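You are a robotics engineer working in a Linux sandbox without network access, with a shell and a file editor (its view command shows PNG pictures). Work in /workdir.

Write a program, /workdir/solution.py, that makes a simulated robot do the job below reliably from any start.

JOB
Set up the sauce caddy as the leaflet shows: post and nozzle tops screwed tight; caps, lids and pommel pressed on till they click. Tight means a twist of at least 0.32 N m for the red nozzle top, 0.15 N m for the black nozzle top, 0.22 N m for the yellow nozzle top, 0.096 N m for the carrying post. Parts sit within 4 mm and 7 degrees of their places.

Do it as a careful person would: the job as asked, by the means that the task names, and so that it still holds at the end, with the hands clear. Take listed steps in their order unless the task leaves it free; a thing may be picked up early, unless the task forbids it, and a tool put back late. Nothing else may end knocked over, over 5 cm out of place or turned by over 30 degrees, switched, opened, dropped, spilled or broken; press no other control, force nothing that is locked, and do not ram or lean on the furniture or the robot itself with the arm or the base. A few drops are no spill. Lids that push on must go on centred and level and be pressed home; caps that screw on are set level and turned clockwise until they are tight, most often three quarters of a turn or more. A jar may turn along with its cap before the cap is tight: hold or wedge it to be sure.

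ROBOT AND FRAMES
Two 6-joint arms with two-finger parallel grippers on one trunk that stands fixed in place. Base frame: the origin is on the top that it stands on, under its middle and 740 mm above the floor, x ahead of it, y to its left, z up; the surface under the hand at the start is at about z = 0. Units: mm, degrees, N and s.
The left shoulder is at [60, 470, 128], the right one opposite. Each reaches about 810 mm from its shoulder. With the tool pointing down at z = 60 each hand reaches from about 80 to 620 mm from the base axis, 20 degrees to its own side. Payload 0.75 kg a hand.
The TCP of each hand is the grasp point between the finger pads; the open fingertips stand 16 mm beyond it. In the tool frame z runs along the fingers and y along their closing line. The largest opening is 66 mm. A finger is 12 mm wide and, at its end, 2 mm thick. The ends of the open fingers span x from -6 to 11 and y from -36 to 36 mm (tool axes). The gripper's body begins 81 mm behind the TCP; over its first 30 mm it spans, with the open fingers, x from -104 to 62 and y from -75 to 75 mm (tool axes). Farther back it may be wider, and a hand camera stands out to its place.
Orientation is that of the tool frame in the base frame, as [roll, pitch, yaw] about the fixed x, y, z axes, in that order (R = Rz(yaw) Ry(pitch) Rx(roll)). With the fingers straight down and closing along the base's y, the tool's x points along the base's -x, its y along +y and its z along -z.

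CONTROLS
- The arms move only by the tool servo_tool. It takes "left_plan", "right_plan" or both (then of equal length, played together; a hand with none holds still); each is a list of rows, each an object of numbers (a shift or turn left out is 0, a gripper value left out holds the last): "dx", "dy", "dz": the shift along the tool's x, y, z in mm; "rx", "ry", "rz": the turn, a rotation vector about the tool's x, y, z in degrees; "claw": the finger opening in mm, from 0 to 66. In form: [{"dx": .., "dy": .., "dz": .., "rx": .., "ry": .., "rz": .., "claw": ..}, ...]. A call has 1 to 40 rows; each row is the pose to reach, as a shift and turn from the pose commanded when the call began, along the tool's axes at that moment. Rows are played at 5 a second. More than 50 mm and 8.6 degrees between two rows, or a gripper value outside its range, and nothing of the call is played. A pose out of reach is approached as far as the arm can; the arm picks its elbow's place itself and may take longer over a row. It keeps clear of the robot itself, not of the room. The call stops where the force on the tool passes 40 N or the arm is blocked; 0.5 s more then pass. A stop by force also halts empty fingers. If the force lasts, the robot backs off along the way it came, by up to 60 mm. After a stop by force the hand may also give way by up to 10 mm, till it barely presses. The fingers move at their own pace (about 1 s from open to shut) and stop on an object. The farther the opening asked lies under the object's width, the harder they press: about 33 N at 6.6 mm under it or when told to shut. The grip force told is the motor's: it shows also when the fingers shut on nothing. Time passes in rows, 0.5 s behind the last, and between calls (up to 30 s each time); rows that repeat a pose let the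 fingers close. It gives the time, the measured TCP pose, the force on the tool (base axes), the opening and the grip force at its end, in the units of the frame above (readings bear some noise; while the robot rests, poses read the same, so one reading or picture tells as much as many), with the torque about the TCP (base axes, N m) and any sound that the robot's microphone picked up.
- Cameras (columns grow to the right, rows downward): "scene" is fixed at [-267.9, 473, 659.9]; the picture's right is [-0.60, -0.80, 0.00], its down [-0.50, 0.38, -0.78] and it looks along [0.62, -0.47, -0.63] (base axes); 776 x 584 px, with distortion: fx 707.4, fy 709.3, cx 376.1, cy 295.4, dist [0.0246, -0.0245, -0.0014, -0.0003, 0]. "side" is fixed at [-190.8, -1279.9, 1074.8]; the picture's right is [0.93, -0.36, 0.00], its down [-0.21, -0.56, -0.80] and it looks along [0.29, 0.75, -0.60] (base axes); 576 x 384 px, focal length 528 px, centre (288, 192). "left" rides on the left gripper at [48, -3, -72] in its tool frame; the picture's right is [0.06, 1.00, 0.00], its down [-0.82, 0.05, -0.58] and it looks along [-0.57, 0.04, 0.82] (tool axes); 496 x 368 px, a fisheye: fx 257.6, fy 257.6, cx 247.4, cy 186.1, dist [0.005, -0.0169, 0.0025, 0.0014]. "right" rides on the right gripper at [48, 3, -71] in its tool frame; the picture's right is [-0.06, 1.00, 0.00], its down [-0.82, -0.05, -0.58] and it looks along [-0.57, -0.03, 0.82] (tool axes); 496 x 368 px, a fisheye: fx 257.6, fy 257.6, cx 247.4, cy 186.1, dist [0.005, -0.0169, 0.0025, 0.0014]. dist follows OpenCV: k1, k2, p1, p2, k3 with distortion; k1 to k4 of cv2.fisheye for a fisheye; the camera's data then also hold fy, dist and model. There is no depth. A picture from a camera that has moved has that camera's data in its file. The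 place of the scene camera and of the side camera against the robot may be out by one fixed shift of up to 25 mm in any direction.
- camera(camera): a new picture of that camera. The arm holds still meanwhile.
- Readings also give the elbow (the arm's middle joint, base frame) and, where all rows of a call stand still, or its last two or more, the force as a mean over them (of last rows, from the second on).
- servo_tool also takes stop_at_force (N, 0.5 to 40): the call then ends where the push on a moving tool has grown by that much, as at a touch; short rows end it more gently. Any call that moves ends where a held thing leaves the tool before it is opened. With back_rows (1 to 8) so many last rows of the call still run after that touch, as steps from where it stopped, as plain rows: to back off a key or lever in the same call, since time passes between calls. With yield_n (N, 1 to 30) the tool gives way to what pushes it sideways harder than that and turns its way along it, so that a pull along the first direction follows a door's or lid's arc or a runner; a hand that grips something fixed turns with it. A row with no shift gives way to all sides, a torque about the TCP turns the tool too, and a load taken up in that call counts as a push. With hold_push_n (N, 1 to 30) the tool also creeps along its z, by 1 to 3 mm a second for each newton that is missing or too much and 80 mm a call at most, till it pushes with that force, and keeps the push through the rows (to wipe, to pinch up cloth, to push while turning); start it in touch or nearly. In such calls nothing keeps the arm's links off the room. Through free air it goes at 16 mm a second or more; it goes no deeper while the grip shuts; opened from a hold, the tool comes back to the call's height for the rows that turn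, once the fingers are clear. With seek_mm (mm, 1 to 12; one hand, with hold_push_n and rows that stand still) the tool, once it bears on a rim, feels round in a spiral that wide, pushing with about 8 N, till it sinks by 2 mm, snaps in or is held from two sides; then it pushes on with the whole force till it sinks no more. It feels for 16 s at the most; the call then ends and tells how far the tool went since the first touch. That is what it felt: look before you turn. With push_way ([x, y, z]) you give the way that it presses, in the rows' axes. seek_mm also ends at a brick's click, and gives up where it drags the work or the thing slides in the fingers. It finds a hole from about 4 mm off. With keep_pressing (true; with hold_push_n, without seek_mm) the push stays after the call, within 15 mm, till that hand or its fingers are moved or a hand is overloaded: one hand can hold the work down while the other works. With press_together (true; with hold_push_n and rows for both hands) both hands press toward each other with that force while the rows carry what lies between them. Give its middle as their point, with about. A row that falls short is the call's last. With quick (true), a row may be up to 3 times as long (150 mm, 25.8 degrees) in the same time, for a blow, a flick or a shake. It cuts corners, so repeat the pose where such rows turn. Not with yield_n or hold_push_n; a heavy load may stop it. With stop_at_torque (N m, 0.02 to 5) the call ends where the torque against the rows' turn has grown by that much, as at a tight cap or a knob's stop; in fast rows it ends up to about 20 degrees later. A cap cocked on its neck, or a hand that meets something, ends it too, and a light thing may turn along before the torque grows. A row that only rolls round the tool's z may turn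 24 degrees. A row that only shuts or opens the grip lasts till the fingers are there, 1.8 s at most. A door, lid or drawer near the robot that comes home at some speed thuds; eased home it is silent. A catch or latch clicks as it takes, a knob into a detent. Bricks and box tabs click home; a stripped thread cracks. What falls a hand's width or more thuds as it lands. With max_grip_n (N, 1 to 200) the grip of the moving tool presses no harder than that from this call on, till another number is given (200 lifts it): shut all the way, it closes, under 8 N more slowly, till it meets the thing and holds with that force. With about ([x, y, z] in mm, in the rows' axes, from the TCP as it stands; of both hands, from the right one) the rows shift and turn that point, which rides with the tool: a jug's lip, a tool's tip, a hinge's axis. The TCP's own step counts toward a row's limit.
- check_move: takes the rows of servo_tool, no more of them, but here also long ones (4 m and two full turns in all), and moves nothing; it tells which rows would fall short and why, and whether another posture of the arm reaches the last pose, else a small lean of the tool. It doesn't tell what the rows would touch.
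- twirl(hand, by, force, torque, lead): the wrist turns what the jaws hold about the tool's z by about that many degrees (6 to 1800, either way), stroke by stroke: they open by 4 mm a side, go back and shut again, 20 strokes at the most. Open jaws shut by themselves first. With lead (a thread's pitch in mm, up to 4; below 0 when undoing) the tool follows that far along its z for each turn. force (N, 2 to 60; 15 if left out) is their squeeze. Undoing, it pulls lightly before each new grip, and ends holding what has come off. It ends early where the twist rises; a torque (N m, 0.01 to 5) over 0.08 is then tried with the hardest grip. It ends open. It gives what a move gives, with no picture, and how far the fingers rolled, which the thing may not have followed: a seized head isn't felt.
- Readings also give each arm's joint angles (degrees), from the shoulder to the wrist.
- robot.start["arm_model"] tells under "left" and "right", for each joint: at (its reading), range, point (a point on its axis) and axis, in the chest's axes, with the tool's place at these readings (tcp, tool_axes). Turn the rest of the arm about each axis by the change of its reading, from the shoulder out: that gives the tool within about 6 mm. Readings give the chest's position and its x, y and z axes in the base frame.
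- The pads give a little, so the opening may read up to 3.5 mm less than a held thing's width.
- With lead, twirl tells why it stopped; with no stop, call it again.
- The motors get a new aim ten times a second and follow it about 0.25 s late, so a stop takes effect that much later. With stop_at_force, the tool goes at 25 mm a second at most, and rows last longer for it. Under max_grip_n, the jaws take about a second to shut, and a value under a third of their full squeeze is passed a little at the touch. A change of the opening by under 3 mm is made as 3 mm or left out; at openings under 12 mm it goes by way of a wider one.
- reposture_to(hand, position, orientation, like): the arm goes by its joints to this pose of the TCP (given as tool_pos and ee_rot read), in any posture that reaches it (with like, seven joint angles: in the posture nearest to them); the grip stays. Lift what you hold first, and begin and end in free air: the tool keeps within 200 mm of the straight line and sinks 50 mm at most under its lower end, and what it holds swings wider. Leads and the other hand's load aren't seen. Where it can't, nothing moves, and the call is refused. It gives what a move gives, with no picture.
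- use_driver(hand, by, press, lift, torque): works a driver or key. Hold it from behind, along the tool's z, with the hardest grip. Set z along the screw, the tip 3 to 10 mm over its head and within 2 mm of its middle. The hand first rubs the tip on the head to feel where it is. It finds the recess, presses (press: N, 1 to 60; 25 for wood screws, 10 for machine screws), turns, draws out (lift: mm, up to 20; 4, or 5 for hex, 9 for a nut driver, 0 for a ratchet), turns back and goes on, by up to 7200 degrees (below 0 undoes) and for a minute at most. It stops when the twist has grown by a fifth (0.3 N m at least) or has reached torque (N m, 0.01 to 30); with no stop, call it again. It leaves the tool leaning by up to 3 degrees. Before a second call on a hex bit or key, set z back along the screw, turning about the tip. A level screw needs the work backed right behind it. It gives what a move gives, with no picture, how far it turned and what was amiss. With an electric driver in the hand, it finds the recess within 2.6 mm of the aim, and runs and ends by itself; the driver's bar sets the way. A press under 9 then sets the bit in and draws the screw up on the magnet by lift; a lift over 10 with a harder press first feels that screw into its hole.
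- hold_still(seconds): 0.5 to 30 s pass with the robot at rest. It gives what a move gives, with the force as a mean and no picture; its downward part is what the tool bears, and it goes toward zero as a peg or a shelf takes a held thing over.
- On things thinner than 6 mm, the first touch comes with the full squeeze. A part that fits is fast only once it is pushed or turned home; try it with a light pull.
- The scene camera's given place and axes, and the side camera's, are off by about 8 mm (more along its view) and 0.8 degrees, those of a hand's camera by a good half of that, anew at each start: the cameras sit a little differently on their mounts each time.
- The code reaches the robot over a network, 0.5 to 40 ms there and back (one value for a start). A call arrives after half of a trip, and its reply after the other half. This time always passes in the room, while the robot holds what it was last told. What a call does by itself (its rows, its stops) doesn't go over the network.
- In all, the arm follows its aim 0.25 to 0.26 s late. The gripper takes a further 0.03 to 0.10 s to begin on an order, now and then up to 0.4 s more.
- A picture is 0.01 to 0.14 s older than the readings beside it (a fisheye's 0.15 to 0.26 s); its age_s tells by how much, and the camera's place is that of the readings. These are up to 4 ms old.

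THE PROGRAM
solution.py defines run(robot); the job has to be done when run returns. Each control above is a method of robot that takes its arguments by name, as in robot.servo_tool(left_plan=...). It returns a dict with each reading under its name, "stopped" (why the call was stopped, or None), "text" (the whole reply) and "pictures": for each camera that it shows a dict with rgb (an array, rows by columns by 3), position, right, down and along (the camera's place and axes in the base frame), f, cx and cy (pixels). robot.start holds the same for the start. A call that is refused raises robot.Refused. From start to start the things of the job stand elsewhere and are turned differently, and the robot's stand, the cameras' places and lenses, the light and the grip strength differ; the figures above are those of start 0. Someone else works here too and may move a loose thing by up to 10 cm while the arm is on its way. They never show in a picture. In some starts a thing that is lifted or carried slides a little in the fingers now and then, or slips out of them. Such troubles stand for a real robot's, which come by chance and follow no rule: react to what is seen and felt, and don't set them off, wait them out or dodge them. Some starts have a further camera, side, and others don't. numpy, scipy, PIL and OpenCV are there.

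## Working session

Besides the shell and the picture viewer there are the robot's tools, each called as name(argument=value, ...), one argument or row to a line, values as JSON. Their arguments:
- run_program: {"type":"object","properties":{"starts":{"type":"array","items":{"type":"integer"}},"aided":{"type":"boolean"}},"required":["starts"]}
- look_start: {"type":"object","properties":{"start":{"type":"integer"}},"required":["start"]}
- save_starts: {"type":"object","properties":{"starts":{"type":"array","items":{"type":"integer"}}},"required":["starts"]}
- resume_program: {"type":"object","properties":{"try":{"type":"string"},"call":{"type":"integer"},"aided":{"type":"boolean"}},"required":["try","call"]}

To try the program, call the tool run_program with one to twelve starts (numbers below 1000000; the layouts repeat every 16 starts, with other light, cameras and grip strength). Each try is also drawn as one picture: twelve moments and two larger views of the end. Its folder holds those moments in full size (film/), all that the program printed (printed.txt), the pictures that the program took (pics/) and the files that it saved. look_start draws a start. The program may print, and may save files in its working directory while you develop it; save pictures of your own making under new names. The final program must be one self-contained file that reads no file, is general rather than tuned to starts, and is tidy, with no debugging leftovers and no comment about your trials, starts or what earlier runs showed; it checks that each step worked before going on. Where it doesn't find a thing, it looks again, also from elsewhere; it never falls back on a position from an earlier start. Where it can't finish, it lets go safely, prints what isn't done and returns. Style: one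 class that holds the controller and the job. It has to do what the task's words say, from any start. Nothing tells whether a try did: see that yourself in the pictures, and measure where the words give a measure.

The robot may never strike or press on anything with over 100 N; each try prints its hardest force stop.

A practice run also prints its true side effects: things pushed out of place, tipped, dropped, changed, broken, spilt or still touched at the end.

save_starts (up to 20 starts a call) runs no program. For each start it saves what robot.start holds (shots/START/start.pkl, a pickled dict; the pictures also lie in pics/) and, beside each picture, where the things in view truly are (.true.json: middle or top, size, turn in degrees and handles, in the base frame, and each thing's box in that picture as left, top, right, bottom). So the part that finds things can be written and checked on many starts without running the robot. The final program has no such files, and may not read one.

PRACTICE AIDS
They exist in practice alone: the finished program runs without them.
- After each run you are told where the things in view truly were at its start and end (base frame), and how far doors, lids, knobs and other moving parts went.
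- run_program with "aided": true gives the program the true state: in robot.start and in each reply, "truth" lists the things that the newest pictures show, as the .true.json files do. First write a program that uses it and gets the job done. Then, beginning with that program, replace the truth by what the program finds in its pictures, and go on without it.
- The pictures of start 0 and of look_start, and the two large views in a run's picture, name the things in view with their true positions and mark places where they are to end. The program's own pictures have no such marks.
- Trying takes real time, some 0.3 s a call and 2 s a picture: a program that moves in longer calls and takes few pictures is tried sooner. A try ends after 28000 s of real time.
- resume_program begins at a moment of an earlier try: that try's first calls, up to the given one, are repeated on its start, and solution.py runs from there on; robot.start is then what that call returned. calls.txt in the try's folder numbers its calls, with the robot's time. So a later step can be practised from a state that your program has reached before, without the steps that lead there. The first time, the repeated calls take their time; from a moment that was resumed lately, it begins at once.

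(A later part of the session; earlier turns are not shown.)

```bash
cd /workdir; cat src/c_sense.py src/d_move.py
```

```text
from b_vision import *
# ---------------------------------------------------------------- the robot and its job

# An arm's model: joint offsets, sag at shoulder and elbow, camera mount, origin of the caddy.
MODEL_GUESS = np.array([0, 0, 0, 0, 0, 0, 0.04, 0.04, 0, 0, 0, 0, 0, 0, 280, -30, 0])
MODEL_SPREAD = np.array([0.8, 0.4, 0.4, 2.5, 2, 2.5, 0.1, 0.15, 6, 6, 6, 0.4, 0.4, 0.4, 200, 200, 1.5])
POSE_NOISE = np.diag(np.array([0.35, 0.35, 0.35, 0.07, 0.07, 0.07]) ** 2)
MOUNT_NOISE = np.diag(np.array([0.2, 0.2, 0.2, 0.1, 0.1, 0.15]) ** 2)


def softened(weight, noise):
    return np.linalg.solve(np.eye(6) + weight @ noise, weight)


def joint_errors(model, q):
    errors = np.broadcast_to(model[:6], q.shape).copy()
    fore = np.sin(np.radians(q[..., 1] + q[..., 2]))
    errors[..., 1] += model[6] * (np.sin(np.radians(q[..., 1] + 11)) + fore) / 1.5
    errors[..., 2] += model[7] * fore
    return errors


SAUCES = {'yellow': -40, 'black': 40, 'red': 120}
RELISHES = {'green': 120, 'orange': 40, 'blue': -40}
SPOONS = {'first': ((150, 15), (-55, -118)), 'second': ((150, 65), (0, -118)),
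          'third': ((150, 115), (55, -118))}
POST_STAND = (150, -55)
# The rings, sockets and stud on the plate, and the holders on the tray: x, y, radius, top.
FIXTURES = np.array([(50, y, 28.7, 43) for y in SAUCES.values()]
                    + [(-50, y, 29.5, 29) for y in RELISHES.values()]
                    + [(*socket, 8.5, 45) for _, socket in SPOONS.values()] + [(0, 0, 3, 27)])
HOLDERS = [(*holder, 9, 31) for holder, _ in SPOONS.values()] + [(*POST_STAND, 3, 22)]
# The feet of the arms and of the camera pole, in the base frame.
FEET = [(60, 470, 112, 75), (60, -470, 112, 75), (0, 0, 52, 100)]
POLE = np.array([(0, 0, 60), (-200, 0, 690.0)])
LYING = about(EZ, np.arange(0, 360, 30.0))[..., 0]


def first(pair):
    return pair[0]


def level_grid(radius, step):
    count = int(radius / step)
    return step * np.mgrid[-count:count + 1, -count:count + 1, 0:1].reshape(3, -1).T


class Sense:
    def __init__(self, robot):
        self.robot, self.now = robot, robot.start
        self.arms = {hand: SimpleNamespace(model=MODEL_GUESS.copy(), mount=None, fingers=None,
                                           sights=[], aim=self.reading(hand), adrift=True,
                                           drift=np.zeros(6), way=np.zeros(6), held=None,
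                                           parked=True, busy=False) for hand in SIDE}
        self.parts = {}
        self.gains = {hand: np.ones(3) for hand in SIDE}
        self.plate, self.clicked = np.eye(4), False
        self.dice, self.whim = np.random.default_rng(0), 0.0
        self.add_part('post', 'grey', place=(0, 0, 18), frame=pose([*POST_STAND, TRAY_FLOOR]))
        for colour, y in SAUCES.items():
            self.add_part(f'{colour} bottle', colour, place=(50, y, PLATE_TOP))
        for kind, carrier in (('nozzle', 'bottle'), ('cap', 'nozzle')):
            for colour in SAUCES:
                self.add_part(f'{colour} {kind}', colour, carrier=f'{colour} {carrier}')
        for colour, y in RELISHES.items():
            self.add_part(f'{colour} pot', colour, place=(-50, y, PLATE_TOP))
        for colour in RELISHES:
            self.add_part(f'{colour} lid', colour, carrier=f'{colour} pot')
        for name, (holder, socket) in SPOONS.items():
            self.add_part(f'{name} spoon', 'grey', place=(*socket, PLATE_TOP),
                          frame=pose([*holder, TRAY_FLOOR]))
        self.add_part('pommel', 'brown', carrier='post')

    def add_part(self, name, colour, place=None, carrier=None, frame=None):
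        """Notes a part, in the leaflet's order; it belongs on a place of the plate or on a carrier."""
        self.parts[name] = SimpleNamespace(name=name, kind=name.split()[-1], colour=colour,
                                           place=place, carrier=carrier, frame=frame, in_hand=None,
                                           sure=False, placed=False, done=False)

    def standing_about(self, *except_for):
        """The parts whose places are known and that no hand holds."""
        return [part for part in self.parts.values() if part.frame is not None
                and part.in_hand is None and not any(part is other for other in except_for)]

    def fixtures(self):
        on_plate = FIXTURES.copy()
        on_plate[:, :2] = carry(self.plate, FIXTURES[:, :3])[:, :2]
        return np.vstack([on_plate, HOLDERS])

    # ------------------------------------------------------------ readings and calibration

    def reading(self, hand):
        rotation = Rotation.from_euler('xyz', self.now[hand + '_ee_rot'], degrees=True)
        return pose(self.now[hand + '_tool_pos'], rotation.as_matrix())

    def joints(self, hand):
        return backward(hand, self.reading(hand))

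    def gap(self, hand):
        return self.now[hand + '_finger_gap']

    def modelled(self, hand, q, model):
        return pose(-model[14:]) @ forward(hand, q + joint_errors(model, q))

    def tool(self, hand):
        """Where the tool truly is."""
        return self.modelled(hand, self.joints(hand), self.arms[hand].model)

    def joints_for(self, hand, frames):
        """The joint readings at which the tool truly is at these poses."""
        arm = self.arms[hand]
        q = backward(hand, pose(arm.model[14:]) @ frames)
        return q - joint_errors(arm.model, q)

    def calibrate(self, hand):
        """Fits the arm's model to all camera poses that were measured so far."""
        arm = self.arms[hand]
        q, cameras, weights = (np.array(column) for column in zip(*arm.sights))
        weights = np.concatenate([weights, [arm.fingers[1]]])

        def misfit(model):
            mount = nudged(arm.mount, model[8:14])
            return np.vstack([twist_between(cameras, self.modelled(hand, q, model) @ mount),
                              twist_between(arm.fingers[0], mount)])

        prior = np.diag(1 / MODEL_SPREAD ** 2)
        for step in range(4):
            error = misfit(arm.model)
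            slopes = np.stack([misfit(arm.model + 0.01 * e) - error for e in np.eye(17)], -1) / 0.01
            size = np.einsum('ni,nij,nj->n', error, weights, error)
            trust = 1 / (1 + size / 12) if step else np.ones(len(size))
            weighted = np.swapaxes(slopes, 1, 2) @ weights * trust[:, None, None]
            pull = (weighted @ error[..., None]).sum(0)[:, 0] + prior @ (arm.model - MODEL_GUESS)
            arm.model = arm.model - np.linalg.solve((weighted @ slopes).sum(0) + prior, pull)

    def snap(self, hand):
        """A picture of a hand's camera, in the tool's frame."""
        arm = self.arms[hand]
        shot = self.robot.camera(camera=hand)['pictures'][hand]
        view = SimpleNamespace(rgb=shot['rgb'], hand=hand, gap=self.gap(hand), masks={},
                               focus=np.array([shot['f'], shot['fy']]),
                               centre=np.array([shot['cx'], shot['cy']]),
                               lens=np.append(np.flip(shot['dist']), 1))
        axes = np.array([shot['right'], shot['down'], shot['along']]).T
        camera = pose(shot['position'], Rotation.from_matrix(axes).as_matrix())
        if arm.mount is None:
            arm.mount = inverse(self.reading(hand)) @ camera
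        if len(arm.sights) == 0:
            mount, weight = fit_mount(view, arm.mount)
            arm.fingers = mount, softened(weight, MOUNT_NOISE)
            arm.model[8:14] = twist_between(arm.mount, mount)
        view.q = backward(hand, camera @ inverse(arm.mount))
        view.camera = nudged(arm.mount, arm.model[8:14])
        rows, columns = np.indices(view.rgb.shape[:2])
        rim = np.hypot(columns - view.centre[0], rows - view.centre[1]) > 262
        rim[:2] = rim[-2:] = rim[:, :2] = rim[:, -2:] = True
        view.free = np.uint8(~rim & (silhouette(view, finger_bodies(view.gap), 2) == 0))
        return view

    def place_view(self, view):
        arm = self.arms[view.hand]
        view.tool = self.modelled(view.hand, view.q, arm.model)
        view.camera = view.tool @ nudged(arm.mount, arm.model[8:14])

    def follow_plate(self, view, usable):
        """Notes how far the caddy, with all that stands on it, has slid on the tray."""
        spread = [0.5, 0.5, 0.6, 0.1, 0.1, 0.1, 1, 1, 0.35]
        plate, _, _ = fit_camera(view, usable, self.plate, spread, (10, 7, 5, 4, 3))
        for part in self.standing_about():
            if part.placed:
                part.frame = plate @ inverse(self.plate) @ part.frame
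        self.plate = plate

    def look(self, hand):
        """Takes a picture and improves the calibration with the tray and plate in it."""
        arm, view = self.arms[hand], self.snap(hand)
        self.place_view(view)
        things = [b for part in self.standing_about() for b in bodies(part)] + self.held_bodies(view)
        usable = view.free & (1 - silhouette(view, things, 3))
        if not arm.sights:
            view.camera = pose(search_tray(view)) @ view.camera
            spread, reaches, needed = [30, 30, 8, 3, 3, 3], (25, 25, 20, 20, 15, 15, 10, 10), 140
        elif len(arm.sights) < 4:
            spread, reaches, needed = [5, 5, 3, 1, 1, 1], (16, 16, 12, 10), 60
        else:
            spread, reaches, needed = [2, 2, 2, 0.5, 0.5, 0.5], (), 30
        if self.parts['post'].placed:
            self.follow_plate(view, usable)
        _, weight, view.agree = fit_camera(view, usable, self.plate, spread + [1e-3] * 3,
                                           reaches + (7, 5, 4, 3, 3))
        if view.agree >= needed:
            arm.sights.append((view.q, view.camera, softened(weight, POSE_NOISE)))
            self.calibrate(hand)
        self.place_view(view)
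        bare = silhouette(view, [TRAY]) & usable & (1 - silhouette(view, [carry(self.plate, PLATE)], 4))
        if np.count_nonzero(bare) > 3000 and view.agree >= needed:
            tray = np.median(view.rgb[bare > 0], axis=0)
            gain = TRAY_COLOUR / tray
            if tray.max() > 245:
                gain = self.gains[hand] / self.gains[hand][2] * gain[2]
            self.gains[hand] = gain
        view.gain = self.gains[hand]
        return view

    # ------------------------------------------------------------ finding things

    def held_bodies(self, view):
        part = self.arms[view.hand].held
        return [] if part is None else bodies(part, view.tool @ part.in_hand)

    def usable(self, view, part):
        """The pixels where no other known thing hides the part or could be taken for it."""
        eye, hiding = view.camera[:3, 3], [] if part.in_hand is not None else self.held_bodies(view)
        distance = np.inf if part.frame is None else np.linalg.norm(middle(part) - eye)
        for other in self.standing_about(part):
            alike = other.colour == part.colour or part.colour in ('black', 'brown')
            if alike or np.linalg.norm(middle(other) - eye) < distance and other.kind != 'spoon':
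                hiding += bodies(other)
        if part.colour == 'black':
            origin = self.arms[view.hand].model[14:]
            hiding += [lathe((r, 0), (r, top)) + [x, y, 0] - origin for x, y, r, top in FEET]
            elbow = arm_points(view.hand, view.q)[0]
            for a, b, r in ((*POLE, 24), (shoulder(view.hand), elbow, 50),
                            (shoulder(view.hand) - 90 * EZ, shoulder(view.hand), 62),
                            (shoulder(view.hand) - [190, 0, 90], shoulder(view.hand) - 90 * EZ, 62)):
                joints = np.linspace(a, b, 4) - origin
                hiding += [np.vstack([r * BALL + c, r * BALL + d]) for c, d in zip(joints, joints[1:])]
            hiding += [lathe((6, 20), (6, top)) + [x, y, 0] for x, y, r, top in self.fixtures() if r < 10]
        return view.free & (1 - silhouette(view, hiding, 1))

    def search(self, part, views, spots, axes):
        """The best resting pose for a part in these views, and how well it agrees with them."""
        usables = [self.usable(view, part) for view in views]
        found = [self.search_near(part, views, usables, frame, [frame[:3, 2]], 9.0)
                 for frame in likely_poses(part, views, usables, spots, axes)]
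        return max(found, key=first, default=(0.0, None))

    def search_near(self, part, views, usables, frame, axes, radius):
        """The same within a radius around a pose."""
        if part.colour == 'black':
            views = [shaded(view, bodies(part, frame), usable) for view, usable in zip(views, usables)]
        spots = carry(frame, HEIGHT[part.kind] / 2 * EZ[None]) + level_grid(radius, 1.5)
        rough = [best_trial(part, resting(part.kind, spots, axis), views, usables) for axis in axes]
        found = []
        for _, frame in sorted(rough, key=first)[-3:]:
            spread = [20, 20, 0.15, 0.01, 0.01, 30 if abs(frame[2, 2]) < 0.7 else 0.01]
            frame, share = fit_part(part, frame, views, usables, spread)
            found.append(((agreement(part, frame, views, usables) + share) / 2, frame))
        return max(found, key=first)
from c_sense import *


def box_points(low, high, step=14.0):
    """Points on the faces of a box."""
    axes = [np.linspace(a, b, int(np.ceil((b - a) / step)) + 1) for a, b in zip(low, high)]
    points = np.array(np.meshgrid(*axes)).reshape(3, -1).T
    return points[((points == low) | (points == high)).any(1)]


PAD = np.array([0.5, 0, 10.5])
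# The +y finger with the jaws shut, in sections: z, x from and to, y from and to.
FINGER = [(16, -2, 6, 0, 2), (11, -4, 9, 0.5, 4.5), (5, -6, 11, 1, 7), (-3, -9, 12, 2, 10.5),
          (-12, -12, 14, 3, 14.5), (-22, -16, 16, 4, 19), (-33, -20, 19, 5, 23),
          (-44, -24, 22, 6, 27), (-55, -28, 30, 7, 30), (-67, -30, 30, 7, 31), (-81, -30, 30, 7, 31)]
FINGER_POINTS = np.array([(x, y, z) for z, x0, x1, y0, y1 in FINGER[:-1]
                          for x in np.linspace(x0, x1, 3 + (z < -20)) for y in (y0, y1)])
HAND_BOXES = np.array([[(-28, -75, -110), (30, 75, -81)], [(38, -16, -92), (62, 16, -62)],
                       [(-104, -23, -135), (-58, 23, -85)], [(-58, -20, -140), (-28, 20, -110)],
                       [(-34, -38, -170), (36, 38, -110)]])
HAND_POINTS = np.vstack([box_points(*box, step) for box, step in zip(HAND_BOXES, (14, 14, 16, 20, 20))])
STIFFNESS = np.array([0.75, 5.0, 4.4, 0.18, 0.65, 0.18])  # N m a degree


def cylinder_distance(points, radius, low, high):
    side = np.hypot(points[..., 0], points[..., 1]) - radius
    end = np.maximum(low - points[..., 2], points[..., 2] - high)
    return np.hypot(np.maximum(side, 0), np.maximum(end, 0)) + np.minimum(np.maximum(side, end), 0)


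def rod_distance(points, a, b):
    share = np.clip((points - a) @ (b - a) / ((b - a) @ (b - a)), 0, 1)
    return np.linalg.norm(points - a - share[..., None] * (b - a), axis=-1)


def eased(count):
    share = np.arange(1, count + 1) / count
    return 0.55 * share + 0.45 * share ** 2 * (3 - 2 * share)


def joint_play(q):
    """By how much the joints sag under their aim, and by how much friction holds them back."""
    upper = np.radians(q[1])
    out = (59.55 * np.cos(upper) + 300 * np.sin(upper) + 300 * np.sin(upper + np.radians(q[2]))) / 100
    return (np.array([0, 0.05 - 0.23 * out, -0.45, 0, 0, 0]),
            np.array([0.12, 0.1 + 0.13 * out, 0.36, 0.14, 0.18, 0.12]))


class Trouble(Exception):
    """A step went wrong in a way that a new attempt may mend."""


class Move(Sense):
    # ------------------------------------------------------------ clearance

    def hand_points(self, gap):
        finger = FINGER_POINTS + gap / 2 * EY
        return np.vstack([finger, finger * [1, -1, 1], HAND_POINTS])

    def clearance(self, hand, q, gap, load=None, ignore=()):
        """Least distance between the arm, at each row of joint readings, and all else.

        load is a part and its pose in the tool frame; it counts as a piece of the arm.
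        """
        arm = self.arms[hand]
        origin = arm.model[14:]
        elbow, wrist, axes = arm_points(hand, q + joint_errors(arm.model, q))
        local = self.hand_points(gap)
        if load is not None:
            local = np.vstack([local, carry(load[1], skin(load[0].kind, 14, 4))])
            ignore = (*ignore, load[0])
        points = carry(pose(wrist + 200 * axes[..., 2] - origin, axes), local)
        fore = wrist[:, None] + (elbow - wrist)[:, None] * np.linspace(0, 1, 9)[:, None] - origin
        points = np.concatenate([points, fore], 1)
        radii = np.append(np.zeros(len(local)), [42, 42, 36, 33, 33, 36, 40, 45, 50])
        x, y, z = np.moveaxis(points, -1, 0)
        shelf = np.stack([148 - x, y + 90, abs(z - 425) - 12], -1)
        leaflet = np.stack([0.89 * (200 + 0.5 * z - x), abs(y) - 235, z - 285], -1)
        away = np.minimum(shelf.max(-1), leaflet.max(-1))
        low_by_design = np.append(10 * (local[:, 2] > -20), np.zeros(9))
        away = np.minimum(away, np.minimum(390 - x, z - floor_at(points) + low_by_design))
        away = np.minimum(away, rod_distance(points + origin, *POLE) - 24)
        outside = np.maximum(TRAY[0, :2] - points[..., :2], points[..., :2] - TRAY[-1, :2]).max(-1)
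        away = np.minimum(away, np.hypot(np.maximum(abs(outside + 2.5) - 2.5, 0), np.maximum(z - 12, 0)))
        least = (away - radii).min(1)
        solids = [(pose([x, y, 0] - origin), r, 0, top) for x, y, r, top in FEET]
        solids += [(pose(shoulder(hand) * [1, 1, 0] - origin - back * EX), 106, 0, top)
                   for back, top in ((0, 175), (70, 120), (140, 100))]
        solids += [(pose([x, y, 0]), r, 0, top) for x, y, r, top in self.fixtures()]
        for part in self.standing_about(*ignore):
            solids += [(part.frame, max(r for r, _ in piece), piece[0][1], piece[-1][1])
                       for piece in PROFILES[part.kind]]
        low, high = points.min(1) - 45, points.max(1) + 45
        for frame, radius, bottom, top in solids:
            ends = carry(frame, np.array([bottom * EZ, top * EZ]))
            near = ((high > ends.min(0) - radius) & (low < ends.max(0) + radius)).all(1)
            if near.any():
                inside = carry(inverse(frame), points[near])
                away = cylinder_distance(inside, radius, bottom, top) - radii
                least[near] = np.minimum(least[near], away.min(1))
        other = OTHER[hand]
        station = (self.joints(other) if self.arms[other].busy
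                   else self.joints_for(other, self.rest_pose(other)))
        elbow, wrist, axes = arm_points(other, station)
        for a, b, radius in ((elbow, wrist, 45), (wrist, wrist + 200 * axes[:, 2], 45),
                             (wrist + 85 * axes[:, 2], wrist + 90 * axes[:, 2], 110)):
            away = rod_distance(points[:, ::5] + origin, a, b) - radius - radii[::5]
            least = np.minimum(least, away.min(1))
        return least

    def load(self, hand):
        part = self.arms[hand].held
        return None if part is None else (part, part.in_hand)

    def stretch(self, hand, a, b, step=8.0):
        """Joint readings from a to b, so dense that nothing on the hand skips more than step."""
        size = abs(b - a) @ np.radians([500, 500, 400, 150, 250, 110]) * 0.7
        return np.linspace(a, b, int(size / step) + 2)

    def route(self, hand, start, goal, gap, margin):
        """Corners of a clear path through joint space, or None."""
        load = self.load(hand)
        ends = self.clearance(hand, np.array([start, goal]), gap, load)
        ends_at = forward(hand, np.array([start, goal]))

        def clear(a, b):
            q = self.stretch(hand, a, b)
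            apart = np.linalg.norm(forward(hand, q)[:, None, :3, 3] - ends_at[:, :3, 3], axis=-1)
            wanted = np.minimum(margin, (ends - 1.5 + 0.15 * apart).min(1))
            return all((self.clearance(hand, q[k], gap, load) >= wanted[k]).all()
                       for k in (slice(None, None, 6), slice(None)))

        def drawn_back(q):
            frame = forward(hand, q)
            inward = unit((shoulder(hand) - frame[:3, 3]) * [1, 1, 0])
            shifts = [up * EZ + back * inward for up in (25, 55, 90, 140, 200)
                      for back in (0, 25, 60, 110, 170)]
            shifts += [-far * frame[:3, 2] for far in (40, 90)]
            shifts += [far * frame[:3, 0] * [1, 1, 0] for far in (-70, -30, 30, 70)]
            trials = backward(hand, pose(np.array(shifts)) @ frame)
            trials = trials[joint_room(trials) > 0]
            return trials[self.clearance(hand, trials, gap, load) > margin] if len(trials) else trials

        if clear(start, goal):
            return [goal]
        home = self.joints_for(hand, self.rest_pose(hand))
        nodes = np.vstack([start, goal, drawn_back(start), drawn_back(goal), home,
                           np.append(home[:5], start[5]), np.append(home[:5], goal[5])])
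        costs = (abs(nodes[:, None] - nodes) * [1.5, 1.5, 1, 1, 1, 1]).max(-1) + 12
        checked = {(0, 1): False}
        costs[0, 1] = np.inf
        for _ in range(250):
            total, before = dijkstra(np.where(np.isinf(costs), 0, costs), indices=0,
                                     return_predecessors=True)
            if np.isinf(total[1]):
                break
            chain = [1]
            while chain[0] != 0:
                chain.insert(0, before[chain[0]])
            for edge in zip(chain, chain[1:]):
                if edge not in checked:
                    checked[edge] = clear(*nodes[list(edge)])
                if not checked[edge]:
                    costs[edge] = np.inf
                    break
            else:
                return list(nodes[chain[1:]])
        return None

    def rest_pose(self, hand):
        return pose(np.array([235, 300 * SIDE[hand], 290]) - self.arms[hand].model[14:], DOWN)

    # ------------------------------------------------------------ moving

    def call(self, tool, **arguments):
        try:
            self.now = getattr(self.robot, tool)(**arguments)
        except self.robot.Refused as refusal:
            raise Trouble(f'a move was refused: {refusal}') from None
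        self.clicked |= any(word in str(self.now.get('heard')) for word in ('click', 'snap'))
        return self.now

    def anchor(self, hand):
        """Makes the robot's commanded pose known again, in free air."""
        self.arms[hand].aim, self.arms[hand].adrift = self.reading(hand), False
        with contextlib.suppress(Trouble):
            self.call('reposture_to', hand=hand,
                      position=[float(v) for v in self.now[hand + '_tool_pos']],
                      orientation=[float(v) for v in self.now[hand + '_ee_rot']])

    def send(self, hand, aims, claw=None, **options):
        """Plays commanded poses; tells whether all of them were played."""
        arm, poses = self.arms[hand], [self.arms[hand].aim]
        for aim in aims:
            twist = twist_between(poses[-1], aim)
            count = int(max(np.linalg.norm(twist[:3]) / 48, np.linalg.norm(twist[3:]) / 8.0)) + 1
            poses += list(nudged(poses[-1], np.arange(1, count + 1)[:, None] / count * twist))
        poses = np.array(poses[1:])
        while len(poses):
            rows = twist_between(np.eye(4), inverse(arm.aim) @ poses[:40])
            jumps = np.linalg.norm(np.diff(rows[:, 3:], axis=0), axis=1)
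            rows = rows[:1 + np.append(jumps > 8.55, True).argmax()]
            plan = [dict(zip(('dx', 'dy', 'dz', 'rx', 'ry', 'rz'), map(float, row))) for row in rows]
            if claw is not None:
                plan[0]['claw'] = float(np.clip(claw, 0, OPEN))
            reply = self.call('servo_tool', **{hand + '_plan': plan}, **options)
            arm.aim, poses = poses[len(rows) - 1], poses[len(rows):]
            if reply['stopped'] or 'out of reach' in reply['text']:
                arm.aim, arm.adrift = self.reading(hand), True
                return False
        return True

    def follow(self, hand, path, rest=0, free=True, strain=0.0, **options):
        """Leads the joints through these readings, with an aim ahead to beat their friction.

        In free air it learns from where they end how far off their aim is just now.
        """
        arm, aims = self.arms[hand], []
        start = held = self.joints(hand)
        way, run = arm.way * [0, 0.8, 0.8, 0, 0, 0], np.zeros(6)
        for q in path:
            step = np.where(abs(q - held) > 0.02, q - held, 0)
            run = np.where(step * run < 0, 0, run) + step
            way, held = np.where(run, np.sign(run), way), held + step
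            sag, friction = joint_play(q)
            way = np.where(abs(strain) > 0.3 * friction, np.sign(strain), way)
            aims.append(forward(hand, q + sag + arm.drift + way * friction + strain))
        played, arm.way = self.send(hand, aims + aims[-1:] * rest, **options), np.sign(way)
        if played and free:
            lead, moved = backward(hand, arm.aim) - self.joints(hand) - sag, self.joints(hand) - start
            arm.drift = np.where((moved * way > 0.05) | (abs(run) > 0.8),
                                 lead - np.sign(way) * friction,
                                 np.clip(arm.drift, lead - friction, lead + friction))
        return played

    def travel(self, hand, goal, claw=None, rest=1):
        """Takes the tool to a pose by a path that is clear of everything."""
        arm, other = self.arms[hand], self.arms[OTHER[hand]]
        if not (other.parked or other.busy):
            self.park(OTHER[hand])
        arm.parked = False
        if arm.adrift:
            self.anchor(hand)
        arm.drift = 0.6 * arm.drift
        here, there = self.joints(hand), self.joints_for(hand, goal)
        gap = max(self.gap(hand), claw or 0)
        routes = (self.route(hand, here, there, gap, margin) for margin in (14, 8, 3))
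        corners = joint_room(there) > -1 and next(filter(None, routes), None)
        if not corners:
            raise Trouble('no clear way for the arm')
        path = []
        for a, b in zip([here] + corners, corners):
            whole = forward(hand, np.linspace(a, b, 9))
            steps = 8 * twist_between(whole[:-1], whole[1:])
            count = max(np.linalg.norm(steps[:, :3], axis=1).max() / 34,
                        np.linalg.norm(steps[:, 3:], axis=1).max() / 6.2, abs(b - a).max() / 9)
            path += list(a + (b - a) * eased(int(count) + 1)[:, None])
        if not self.follow(hand, path, claw=claw, rest=rest):
            raise Trouble('the arm was stopped on its way')

    def park(self, hand):
        self.travel(hand, self.rest_pose(hand), rest=0)
        self.arms[hand].parked = True

    def slide(self, hand, goal, step=12.0, **options):
        """Takes the tool toward a pose in a straight line, as far as the arm reaches."""
        here = self.tool(hand)
        twist = twist_between(here, goal)
        count = int(max(np.linalg.norm(twist[:3]) / step, np.linalg.norm(twist[3:]) / 5)) + 1
        path = self.joints_for(hand, nudged(here, eased(count)[:, None] * twist))
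        path = path[:np.append(joint_room(path) > -4, False).argmin()]
        return len(path) > 0 and self.follow(hand, path, **options)

    def miss(self, hand, goal, point=10 * EZ):
        """How far a point that rides with the tool is from where the goal would have it."""
        return carry(self.tool(hand), point[None])[0] - carry(goal, point[None])[0]

    def settle(self, hand, goal, point=10 * EZ, within=(0.5, 0.5, 0.8), tries=8):
        """Corrects the tool till that point is where the goal has it."""
        for _ in range(tries):
            if (abs(self.miss(hand, goal, point)) < within).all():
                break
            self.slide(hand, goal)
        return self.miss(hand, goal, point)

    def claw(self, hand, opening, rows=2, **options):
        self.send(hand, [self.arms[hand].aim] * rows, claw=opening, **options)
        return self.gap(hand)

    def roll(self, hand, by, step=20.0, rest=0, **options):
        """Turns the last joint alone, clockwise as seen along the tool; tells if it got there."""
        arm = self.arms[hand]
        count = int(np.ceil(abs(by) / step))
        rows = [{'rz': float(by * min(k + 1, count) / count)} for k in range(count + rest)]
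        stopped = self.call('servo_tool', **{hand + '_plan': rows}, **options)['stopped']
        arm.aim = self.reading(hand) if stopped else arm.aim @ pose(rotation=about(EZ, by))
        return not stopped

    def rolled(self, hand):
        """The last joint's angle, clockwise as seen along the tool."""
        return -SIDE[hand] * self.joints(hand)[5]

    def bear(self, hand, goal, force, point=PAD, **options):
        """Strains the joints so that the tool, if it is held at the goal, exerts this force."""
        q, model, spot = self.joints_for(hand, goal), self.arms[hand].model, pose(point)
        here = self.modelled(hand, q, model) @ spot
        levers = twist_between(here, self.modelled(hand, q + 0.01 * np.eye(6), model) @ spot) / 0.01
        strain = np.degrees(levers[:, :3] @ force) / 1000 / STIFFNESS
        return self.follow(hand, [q], free=False, strain=strain, **options)

    def twist(self, hand):
        """The torque with which the wrist turns clockwise."""
        return -float(self.reading(hand)[:3, 2] @ self.now[hand + '_moment'])
```

```bash
cd /workdir; cat src/e_job.py
```

```text
from d_move import *

GRIP_HEIGHT = {'post': 108, 'bottle': 76, 'nozzle': 8, 'cap': 10.5, 'pot': 34, 'lid': 7.5,
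               'spoon': 54, 'pommel': 22.5}
LYING_GRIP = {'post': 85, 'bottle': 60, 'nozzle': 8, 'cap': 9.5, 'pot': 24, 'lid': 6, 'spoon': 50,
              'pommel': 22.5}
GRIP_WIDTH = {'post': 18, 'bottle': 48, 'nozzle': 40, 'cap': 14, 'pot': 49, 'lid': 57, 'spoon': 8,
              'pommel': 38}
YAWS = np.arange(0, 360, 15.0)
LEANS = [(lean, lean) for lean in (0, 12, -12, 24, -24, 36, -36, 48, -48)]
TIPPING = [(43, -37), (-37, 43)]
# Where each camera looks to find the loose things: x, y and the way it faces.
SURVEY = {'left': [(60, 400, 70), (130, 230, 0), (40, 130, -80), (-30, 320, -170), (-170, 260, -170)],
          'right': [(80, -280, 0), (40, -110, 80), (-30, -300, 170), (-190, -260, 170)]}
NO_WAY = SimpleNamespace(cost=np.inf)


def cost(way):
    return way.cost


def opening_for(kind):
    return min(OPEN, GRIP_WIDTH[kind] + 22.0)


def approach_to(part):
    """From where, in the tool's frame, the open fingers close in on a part."""
    if part.kind == 'post' and part.frame[2, 2] > 0.7:
        return pose(34 * EX)
    return pose(-(50 if part.kind == 'bottle' else 38) * EZ)


def heading(vector):
    return np.degrees(np.arctan2(vector[1], vector[0]))


class Handle(Move):
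    # ------------------------------------------------------------ looking round

    def rate(self, hand, tools, gap, load=None, ignore=()):
        """A cost for each tool pose: high near limits and things, infinite where it won't do."""
        q = self.joints_for(hand, tools)
        room = joint_room(q)
        costs = np.full(len(q), np.inf)
        if (room > 0).any():
            space = self.clearance(hand, q[room > 0], gap, load, ignore)
            costs[room > 0] = np.where(space > 2, 40 * np.maximum(0, 1 - space / 12) ** 2, np.inf)
        stretched = np.nan_to_num(np.maximum(0, 55 - q[:, 2]) / 10) ** 2
        return costs + 12 * np.maximum(0, 1 - room / 12) + stretched

    def effort(self, hand, tools):
        moves = np.nan_to_num(abs(self.joints_for(hand, tools) - self.joints(hand)).max(-1))
        return moves / 40 + self.arms[hand].parked

    def viewpoint(self, target, distance, hands=tuple(SIDE), yaw=None, slant=8):
        """A hand and a pose from which its camera looks at the target, so far from the vertical."""
        yaws, leans = (a.ravel() for a in np.meshgrid(YAWS, (0, -12, 12, 24, 36)))
        axes, off = facing(yaws, leans), np.clip(slant - leans, 12, 45)
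        best = NO_WAY
        for hand in hands:
            seen_at = self.arms[hand].mount[:3, 3] + distance * about(EY, -off)[..., 2]
            tools = pose(target - (axes @ seen_at[..., None])[..., 0], axes)
            costs = self.rate(hand, tools, OPEN, self.load(hand))
            costs += abs(leans + off - slant) / 6 + abs(leans) / 30 + self.effort(hand, tools) / 3
            costs += self.whim * self.dice.random(len(costs))
            if yaw is not None:
                costs += abs((yaws - yaw + 180) % 360 - 180) / 8
            best = min(best, SimpleNamespace(cost=costs.min(), hand=hand, tool=tools[costs.argmin()]),
                       key=cost)
        return best

    def look_from(self, way):
        if np.isinf(way.cost):
            raise Trouble('there is no place to look from')
        self.travel(way.hand, way.tool, claw=OPEN)
        return self.look(way.hand)

    def overview(self, hand):
        """Pictures of all the table on a hand's side."""
        return [self.look_from(self.viewpoint(np.array([x, y, 0]), 385, [hand], yaw))
                for x, y, yaw in SURVEY[hand]]

    def table_spots(self, hand):
        spots = np.mgrid[-380:290:4.0, -560:620:4.0, 0:1].reshape(3, -1).T
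        return spots[(spots[:, 1] * SIDE[hand] > -60)
                     & (spots[:, 0] + self.arms[hand].model[14] > -110)]

    def survey(self):
        """Calibrates both arms on the tray and finds the loose parts."""
        views = {}
        for hand in SIDE:
            self.anchor(hand)
            self.slide(hand, pose([min(0, 225 - self.reading(hand)[0, 3]), 0, 0]) @ self.tool(hand), 35)
        for hand, side in SIDE.items():
            start = np.array([230, 200 * side, 330]) - self.arms[hand].model[14:]
            self.travel(hand, pose(start, DOWN), claw=OPEN)
            views[hand] = [self.look(hand)] + self.overview(hand)
            self.park(hand)
            for view in views[hand]:
                self.place_view(view)
        for part in self.parts.values():
            if part.frame is None:
                hand = 'left' if part.colour in SAUCES else 'right'
                axes = [EZ, *LYING[:6]] if part.kind == 'cap' else [EZ]
                score, frame = self.search(part, views[hand], self.table_spots(hand), axes)
                part.frame = frame if score > 0.4 else None

    def find(self, part):
        """Looks for a part round where it was last seen, and then all over the table."""
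        last, part.frame, part.sure = part.frame, None, False
        axes = [EZ, *(LYING[:6] if part.kind in ('cap', 'pot') else [] if part.kind == 'lid' else LYING)]
        if last is not None:
            centre, views = last[:3, 3] * [1, 1, 0], []
            way = self.viewpoint(centre, 340)
            for _ in range(2):
                views.append(self.look_from(way))
                score, frame = self.search(part, views, centre + level_grid(170, 4.0), axes)
                if score > 0.7 - 0.1 * len(views):
                    part.frame = frame
                    return
                way = self.viewpoint(centre, 340, yaw=heading(way.tool[:3, 0]))
        for hand in sorted(SIDE, key=lambda h: (h == 'left') != (part.colour in SAUCES)):
            score, frame = self.search(part, self.overview(hand), self.table_spots(hand), axes)
            if score > 0.5:
                part.frame = frame
                return
        raise Trouble(f'the {part.name} is nowhere to be seen')

    def best_fit(self, part, view, frames, spread, axes=np.eye(3), pivot=None):
        """Fits the part's outline from each of these poses; gives the best score and its pose."""
        usable, found = self.usable(view, part), []
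        if part.colour == 'black':
            view = shaded(view, bodies(part, frames[0]), usable)
        for k, frame in enumerate(frames):
            frame, score = fit_part(part, frame, [view], [usable], spread, axes, (8, 6, 4, 3, 3), pivot)
            if part.colour != 'grey':
                score = (score + agreement(part, frame, [view], [usable])) / 2
            found.append((score - 0.05 * (k > 0), frame))
        return max(found, key=first)

    def refit(self, part, view, radius=12.0):
        """Corrects where a loose part is from a near view; tells whether it points as it did."""
        axis = part.frame[:3, 2]
        if part.colour == 'grey':
            score, frame = self.best_fit(part, view, [part.frame], [0.7, 0.7, 0.3, 0.3, 0.3, 0.1])
        else:
            axes = [axis] if abs(axis[2]) > 0.7 else about(EZ, np.arange(-30, 31, 15)) @ axis
            if part.kind == 'cap' and radius > 8:
                axes = [EZ, *about(EZ, YAWS[:12])[..., 0]]
            score, frame = self.search_near(part, [view], [self.usable(view, part)], part.frame,
                                            axes, radius)
            if score < 0.45:
                raise Trouble(f'the {part.name} is not where it was')
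        if part.kind == 'cap':
            outward, squareness, light = near_end(frame, view)
            clear = score > 0.55 and squareness > 0.55 and not 0.68 < light < 0.82
            part.sure = clear or part.sure and abs(axis @ frame[:3, 2]) > 0.75
            if frame[:3, 2] @ (outward * (light - 0.75) if clear else axis) < 0:
                frame = frame @ pose(HEIGHT['cap'] * EZ, DOWN)
        part.frame = pose(frame[:3, 3], swing(axis, frame[:3, 2]) @ part.frame[:3, :3])
        part.score = score
        return axis @ frame[:3, 2] > 0.9

    def inspect(self, cap):
        """Looks at the ends of a tip cap till it is clear which of them is open."""
        for tried in range(4):
            axis, distance = cap.frame[:3, 2], 135 + 10 * tried
            if abs(axis[2]) > 0.7:
                ways = [self.viewpoint(middle(cap), distance, yaw=90 * tried if tried else None, slant=22)]
            else:
                ways = sorted((self.viewpoint(middle(cap), distance, yaw=heading(end), slant=52)
                               for end in (axis, -axis)), key=cost)
            ways = [way for way in ways if way.cost < 30] or [NO_WAY]
            self.refit(cap, self.look_from(ways[tried % len(ways)]), 15)
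            if cap.sure:
                return
        raise Trouble(f'it is not clear which end of the {cap.name} is open')

    def check_gap(self, hand):
        part = self.arms[hand].held
        if self.gap(hand) < GRIP_WIDTH[part.kind] / 2:
            raise Trouble(f'the {part.name} has slipped out')

    def check_hold(self, hand, view):
        """Measures how the held part lies in the fingers."""
        self.check_gap(hand)
        part = self.arms[hand].held
        pads, grip = view.tool @ pose(PAD), pose(-PAD) @ part.in_hand
        if part.colour == 'grey':
            frames = [pads @ pose(down * EZ, about(EY, tilt)) @ grip
                      for down in (0, 4) for tilt in (0, -2, 2, -5, 5)]
        else:
            x, z, tilt = np.mgrid[-5:5.1:1, -4:8.1:1.5, -12:12.1:3].reshape(3, -1)
            trials = pads @ pose(np.stack([x, 0 * x, z], -1), about(EY, tilt)) @ grip
            _, rough = best_trial(part, trials, [view], [self.usable(view, part)], 0.008 * abs(tilt))
            frames = [pads @ grip, rough]
        score, frame = self.best_fit(part, view, frames, [0.6, 0.3, 0.6, 0.3, 0.5, 0.1], pads[:3, :3],
                                     inverse(grip)[:3, 3])
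        if score > 0.45:
            part.in_hand = inverse(view.tool) @ frame
        return score

    # ------------------------------------------------------------ taking and setting down

    def plan(self, part, place, leans, judge=None):
        """The cheapest way to take a part and set it down on a place.

        leans are those of the tool, in pairs for taking and setting down. judge gives a cost
        to each way that the part's axis may then point.
        """
        best, axis = NO_WAY, part.frame[:3, 2]
        gap, width, approach = opening_for(part.kind), GRIP_WIDTH[part.kind], approach_to(part)
        ignore = [part, self.parts.get(part.carrier)] if judge is None else [part]
        families = [YAWS] if abs(axis[2]) > 0.7 else [[heading(axis) + k] for k in (0, 180)]
        if part.kind == 'cap' and len(families) > 1 and leans is not TIPPING:
            families += [[heading(axis) + k] for k in (90, 270)]
        height = GRIP_HEIGHT[part.kind] if axis[2] > 0.7 else LYING_GRIP[part.kind]
        for (lean, lean_there), hand, yaws in itertools.product(leans, SIDE, families):
            takes = pose(part.frame[:3, 3] + height * axis, facing(yaws, lean)) @ pose(-PAD)
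            grips, axes = inverse(part.frame) @ takes, facing(YAWS, lean_there)
            turned = axes @ grips[0, :3, :3].T
            liked = np.full(len(YAWS), abs(lean - 3) / 5 + 8 * (abs(grips[0, 2, 1]) > 0.7))
            liked += self.whim * self.dice.random() + (0 if judge is None else judge(turned[:, :, 2]))
            if liked.min() >= best.cost:
                continue
            lowest = (np.vstack(BODIES[part.kind]) @ turned[0, 2]).min()
            feet = place - lowest * EZ - HEIGHT[part.kind] / 2 * turned[:, :, 2] * [1, 1, 0]
            puts = pose(feet, turned) @ grips[0]
            take, put = (np.max([self.rate(hand, poses, opening, ignore=ignore) for poses, opening
                                 in ((tools, gap), (tools, width), (raised(tools, rise), width),
                                     (tools @ approach, gap))], axis=0)
                         for tools, rise in ((takes, 28), (puts, 40)))
            rolls = [np.nan_to_num(self.joints_for(hand, tools)[:, 5]) for tools in (takes, puts)]
            take += self.effort(hand, takes) + self.whim * self.dice.random(len(take))
            costs = (take[:, None] + put + liked
                     + abs(rolls[0][:, None] - rolls[1]) / 60)
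            if part.kind == 'spoon' and axis[2] > 0.7:
                costs = np.where(np.eye(len(YAWS)), costs, np.inf)
            i, j = np.unravel_index(costs.argmin(), costs.shape)
            if costs[i, j] < best.cost:
                best = SimpleNamespace(cost=costs[i, j], hand=hand, grip=grips[i], lean=lean,
                                       goal=puts[j] @ inverse(grips[i]))
        return best

    def free_spots(self, part, middle_y, count=4):
        """Level places near that y of the base with room for the part and a hand."""
        origin = self.arms['left'].model[14:]
        spots = np.mgrid[100:420:15.0, -330:331:15.0, 0:1].reshape(3, -1).T - origin * [1, 1, 0]
        size = max(RADIUS[part.kind], 0 if part.frame[2, 2] > 0.7 else HEIGHT[part.kind] / 2)
        floors = floor_at(spots[:, None] + (size + 14) * CIRCLE)
        spots[:, 2] = floors[:, 0]
        things = [(*fixture[:2], fixture[2] + fixture[3] / 2) for fixture in self.fixtures()]
        things += [(x - origin[0], y - origin[1], r + top / 2) for x, y, r, top in FEET]
        things += [(*middle(other)[:2], RADIUS[other.kind] + middle(other)[2])
                   for other in self.standing_about(part)]
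        things = np.array(things)
        room = (np.linalg.norm(spots[:, None, :2] - things[:, :2], axis=-1) - things[:, 2]).min(1) - size
        merit = np.minimum(room, 70) - 0.3 * np.hypot(*(spots + origin - [170, middle_y, 0])[:, :2].T)
        merit[(np.ptp(floors, axis=1) > 0) | (room < 12)] = -np.inf
        best = []
        while len(best) < count and merit.max() > -np.inf:
            best.append(spots[merit.argmax()])
            merit[np.linalg.norm(spots - best[-1], axis=1) < 50] = -np.inf
        return best

    def hand_over(self, part, place, leans):
        """The cheapest way to set an upright part down where it can better be taken from."""
        best, frame = NO_WAY, part.frame
        for spot in self.free_spots(part, 0):
            way = self.plan(part, spot, LEANS)
            if way.cost < best.cost:
                part.frame = way.goal
                way.cost += self.plan(part, place, leans).cost
                part.frame = frame
                best = min(best, way, key=cost)
        return best

    def righting(self, part):
        """The next move that brings a part that lies, or stands on its head, nearer to upright."""
        side = np.sign(middle(part)[1] + self.arms['left'].model[15])
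        spots = self.free_spots(part, 0, 3) + self.free_spots(part, 150 * side, 2)

        def upward(axes):
            return np.where(axes[:, 2] > 0.9, 0, np.inf)

        def easy_to_tip(spot):
            grips = [pose(spot + RADIUS[part.kind] * EZ, facing(YAWS + 180 * (lean > 0), lean)) @ pose(-PAD)
                     for lean, _ in TIPPING]
            costs = np.array([self.rate(hand, tools, opening_for(part.kind), ignore=[part])
                              + 4 * (k > 0) for hand in SIDE for k, tools in enumerate(grips)])
            costs = np.max([np.roll(costs, k, 1) for k in (-1, 0, 1)], axis=0).min(0)
            return lambda axes: np.where(abs(axes[:, 2]) < 0.4,
                                         costs[np.round(heading(axes.T) / 15).astype(int)], np.inf)

        lies = abs(part.frame[2, 2]) < 0.7
        ways = [self.plan(part, spot, TIPPING, judge=upward) for spot in spots if lies]
        if min(ways + [NO_WAY], key=cost).cost > 16:
            for spot in spots:
                ways.append(self.plan(part, spot, LEANS[:5] if lies else TIPPING, judge=easy_to_tip(spot)))
                if np.isfinite(ways[-1].cost):
                    ways[-1].cost += 14
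        return min(ways + [NO_WAY], key=cost)

    def grip(self, hand, part):
        """Shuts the fingers on a part, which draws it into their middle."""
        centre = pose(HEIGHT[part.kind] / 2 * EZ)
        gap = self.claw(hand, 0, max_grip_n=200)
        grip = pose(-PAD) @ inverse(self.tool(hand)) @ part.frame
        by_its_ends = abs(grip[1, 2]) > 0.7
        if not -4.5 < gap - (HEIGHT if by_its_ends else GRIP_WIDTH)[part.kind] < 2.5:
            raise Trouble(f'the fingers missed the {part.name}')
        square = unit(grip[:3, 2] * ([0, 1, 0] if by_its_ends else [1, 0, 1]))
        grip = pose(rotation=swing(grip[:3, 2], square)) @ grip @ centre
        grip[1, 3] = 0
        self.arms[hand].held, part.in_hand = part, pose(PAD) @ grip @ inverse(centre)

    def take(self, part, hand, grip):
        """Picks a part up; tells False, and leaves it, if it has turned meanwhile."""
        approach = approach_to(part)
        self.travel(hand, part.frame @ grip @ approach, claw=opening_for(part.kind))
        if not self.refit(part, self.look(hand)):
            return False
        self.settle(hand, part.frame @ grip @ approach, within=(3, 3, 8), tries=2)
        self.slide(hand, part.frame @ grip)
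        self.settle(hand, part.frame @ grip, within=(1.5, 1.5, 2), tries=2)
        if not self.refit(part, self.look(hand), 6):
            self.slide(hand, self.tool(hand) @ approach)
            return False
        self.settle(hand, part.frame @ grip, within=(0.9, 0.9, 1.5), tries=3)
        self.grip(hand, part)
        self.slide(hand, raised(self.tool(hand), 30), 8)
        self.check_gap(hand)
        return True

    def let_go(self, hand, frame):
        """Opens the fingers on the held part, which is then thought to be at frame."""
        arm, part = self.arms[hand], self.arms[hand].held
        self.bear(hand, self.tool(hand), 0 * EZ, claw=opening_for(part.kind), rest=3)
        arm.held, part.in_hand, part.frame = None, None, frame

    def release(self, hand, frame):
        """Lets go and draws back."""
        part = self.arms[hand].held
        self.let_go(hand, frame)
        self.slide(hand, self.tool(hand) @ approach_to(part), rest=1)

    def set_down(self, hand, tool):
        """Sets the held part on the floor under a pose of the tool."""
        part = self.arms[hand].held
        self.travel(hand, raised(tool, 22))
        self.check_hold(hand, self.look(hand))
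        corners = np.vstack(bodies(part, tool @ part.in_hand))
        self.slide(hand, raised(tool, floor_at(corners.mean(0)) - corners[:, 2].min() - 1), 8, free=False)
        frame = self.tool(hand) @ part.in_hand
        axis = np.sign(frame[2, 2]) * EZ if abs(frame[2, 2]) > 0.7 else unit(frame[:3, 2] * [1, 1, 0])
        self.release(hand, resting(part.kind, carry(frame, HEIGHT[part.kind] / 2 * EZ[None])[0], axis))
        self.refit(part, self.look(hand))

    def fetch(self, part, place, leans):
        """Takes a part so that it can be set on its place; gives the hand and the part's goal."""
        for _ in range(8):
            if part.kind == 'cap' and not part.sure:
                self.inspect(part)
            if part.frame[2, 2] > 0.7:
                way = self.plan(part, place, leans)
                detour = way if way.cost < 12 else self.hand_over(part, place, leans)
                if way.cost < detour.cost + 4:
                    if self.take(part, way.hand, way.grip):
                        return way.hand, way.goal
                    continue
            else:
                detour = self.righting(part)
            if np.isinf(detour.cost):
                break
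            if self.take(part, detour.hand, detour.grip):
                self.set_down(detour.hand, detour.goal @ detour.grip)
        raise Trouble(f'there is no way to take the {part.name}')
```

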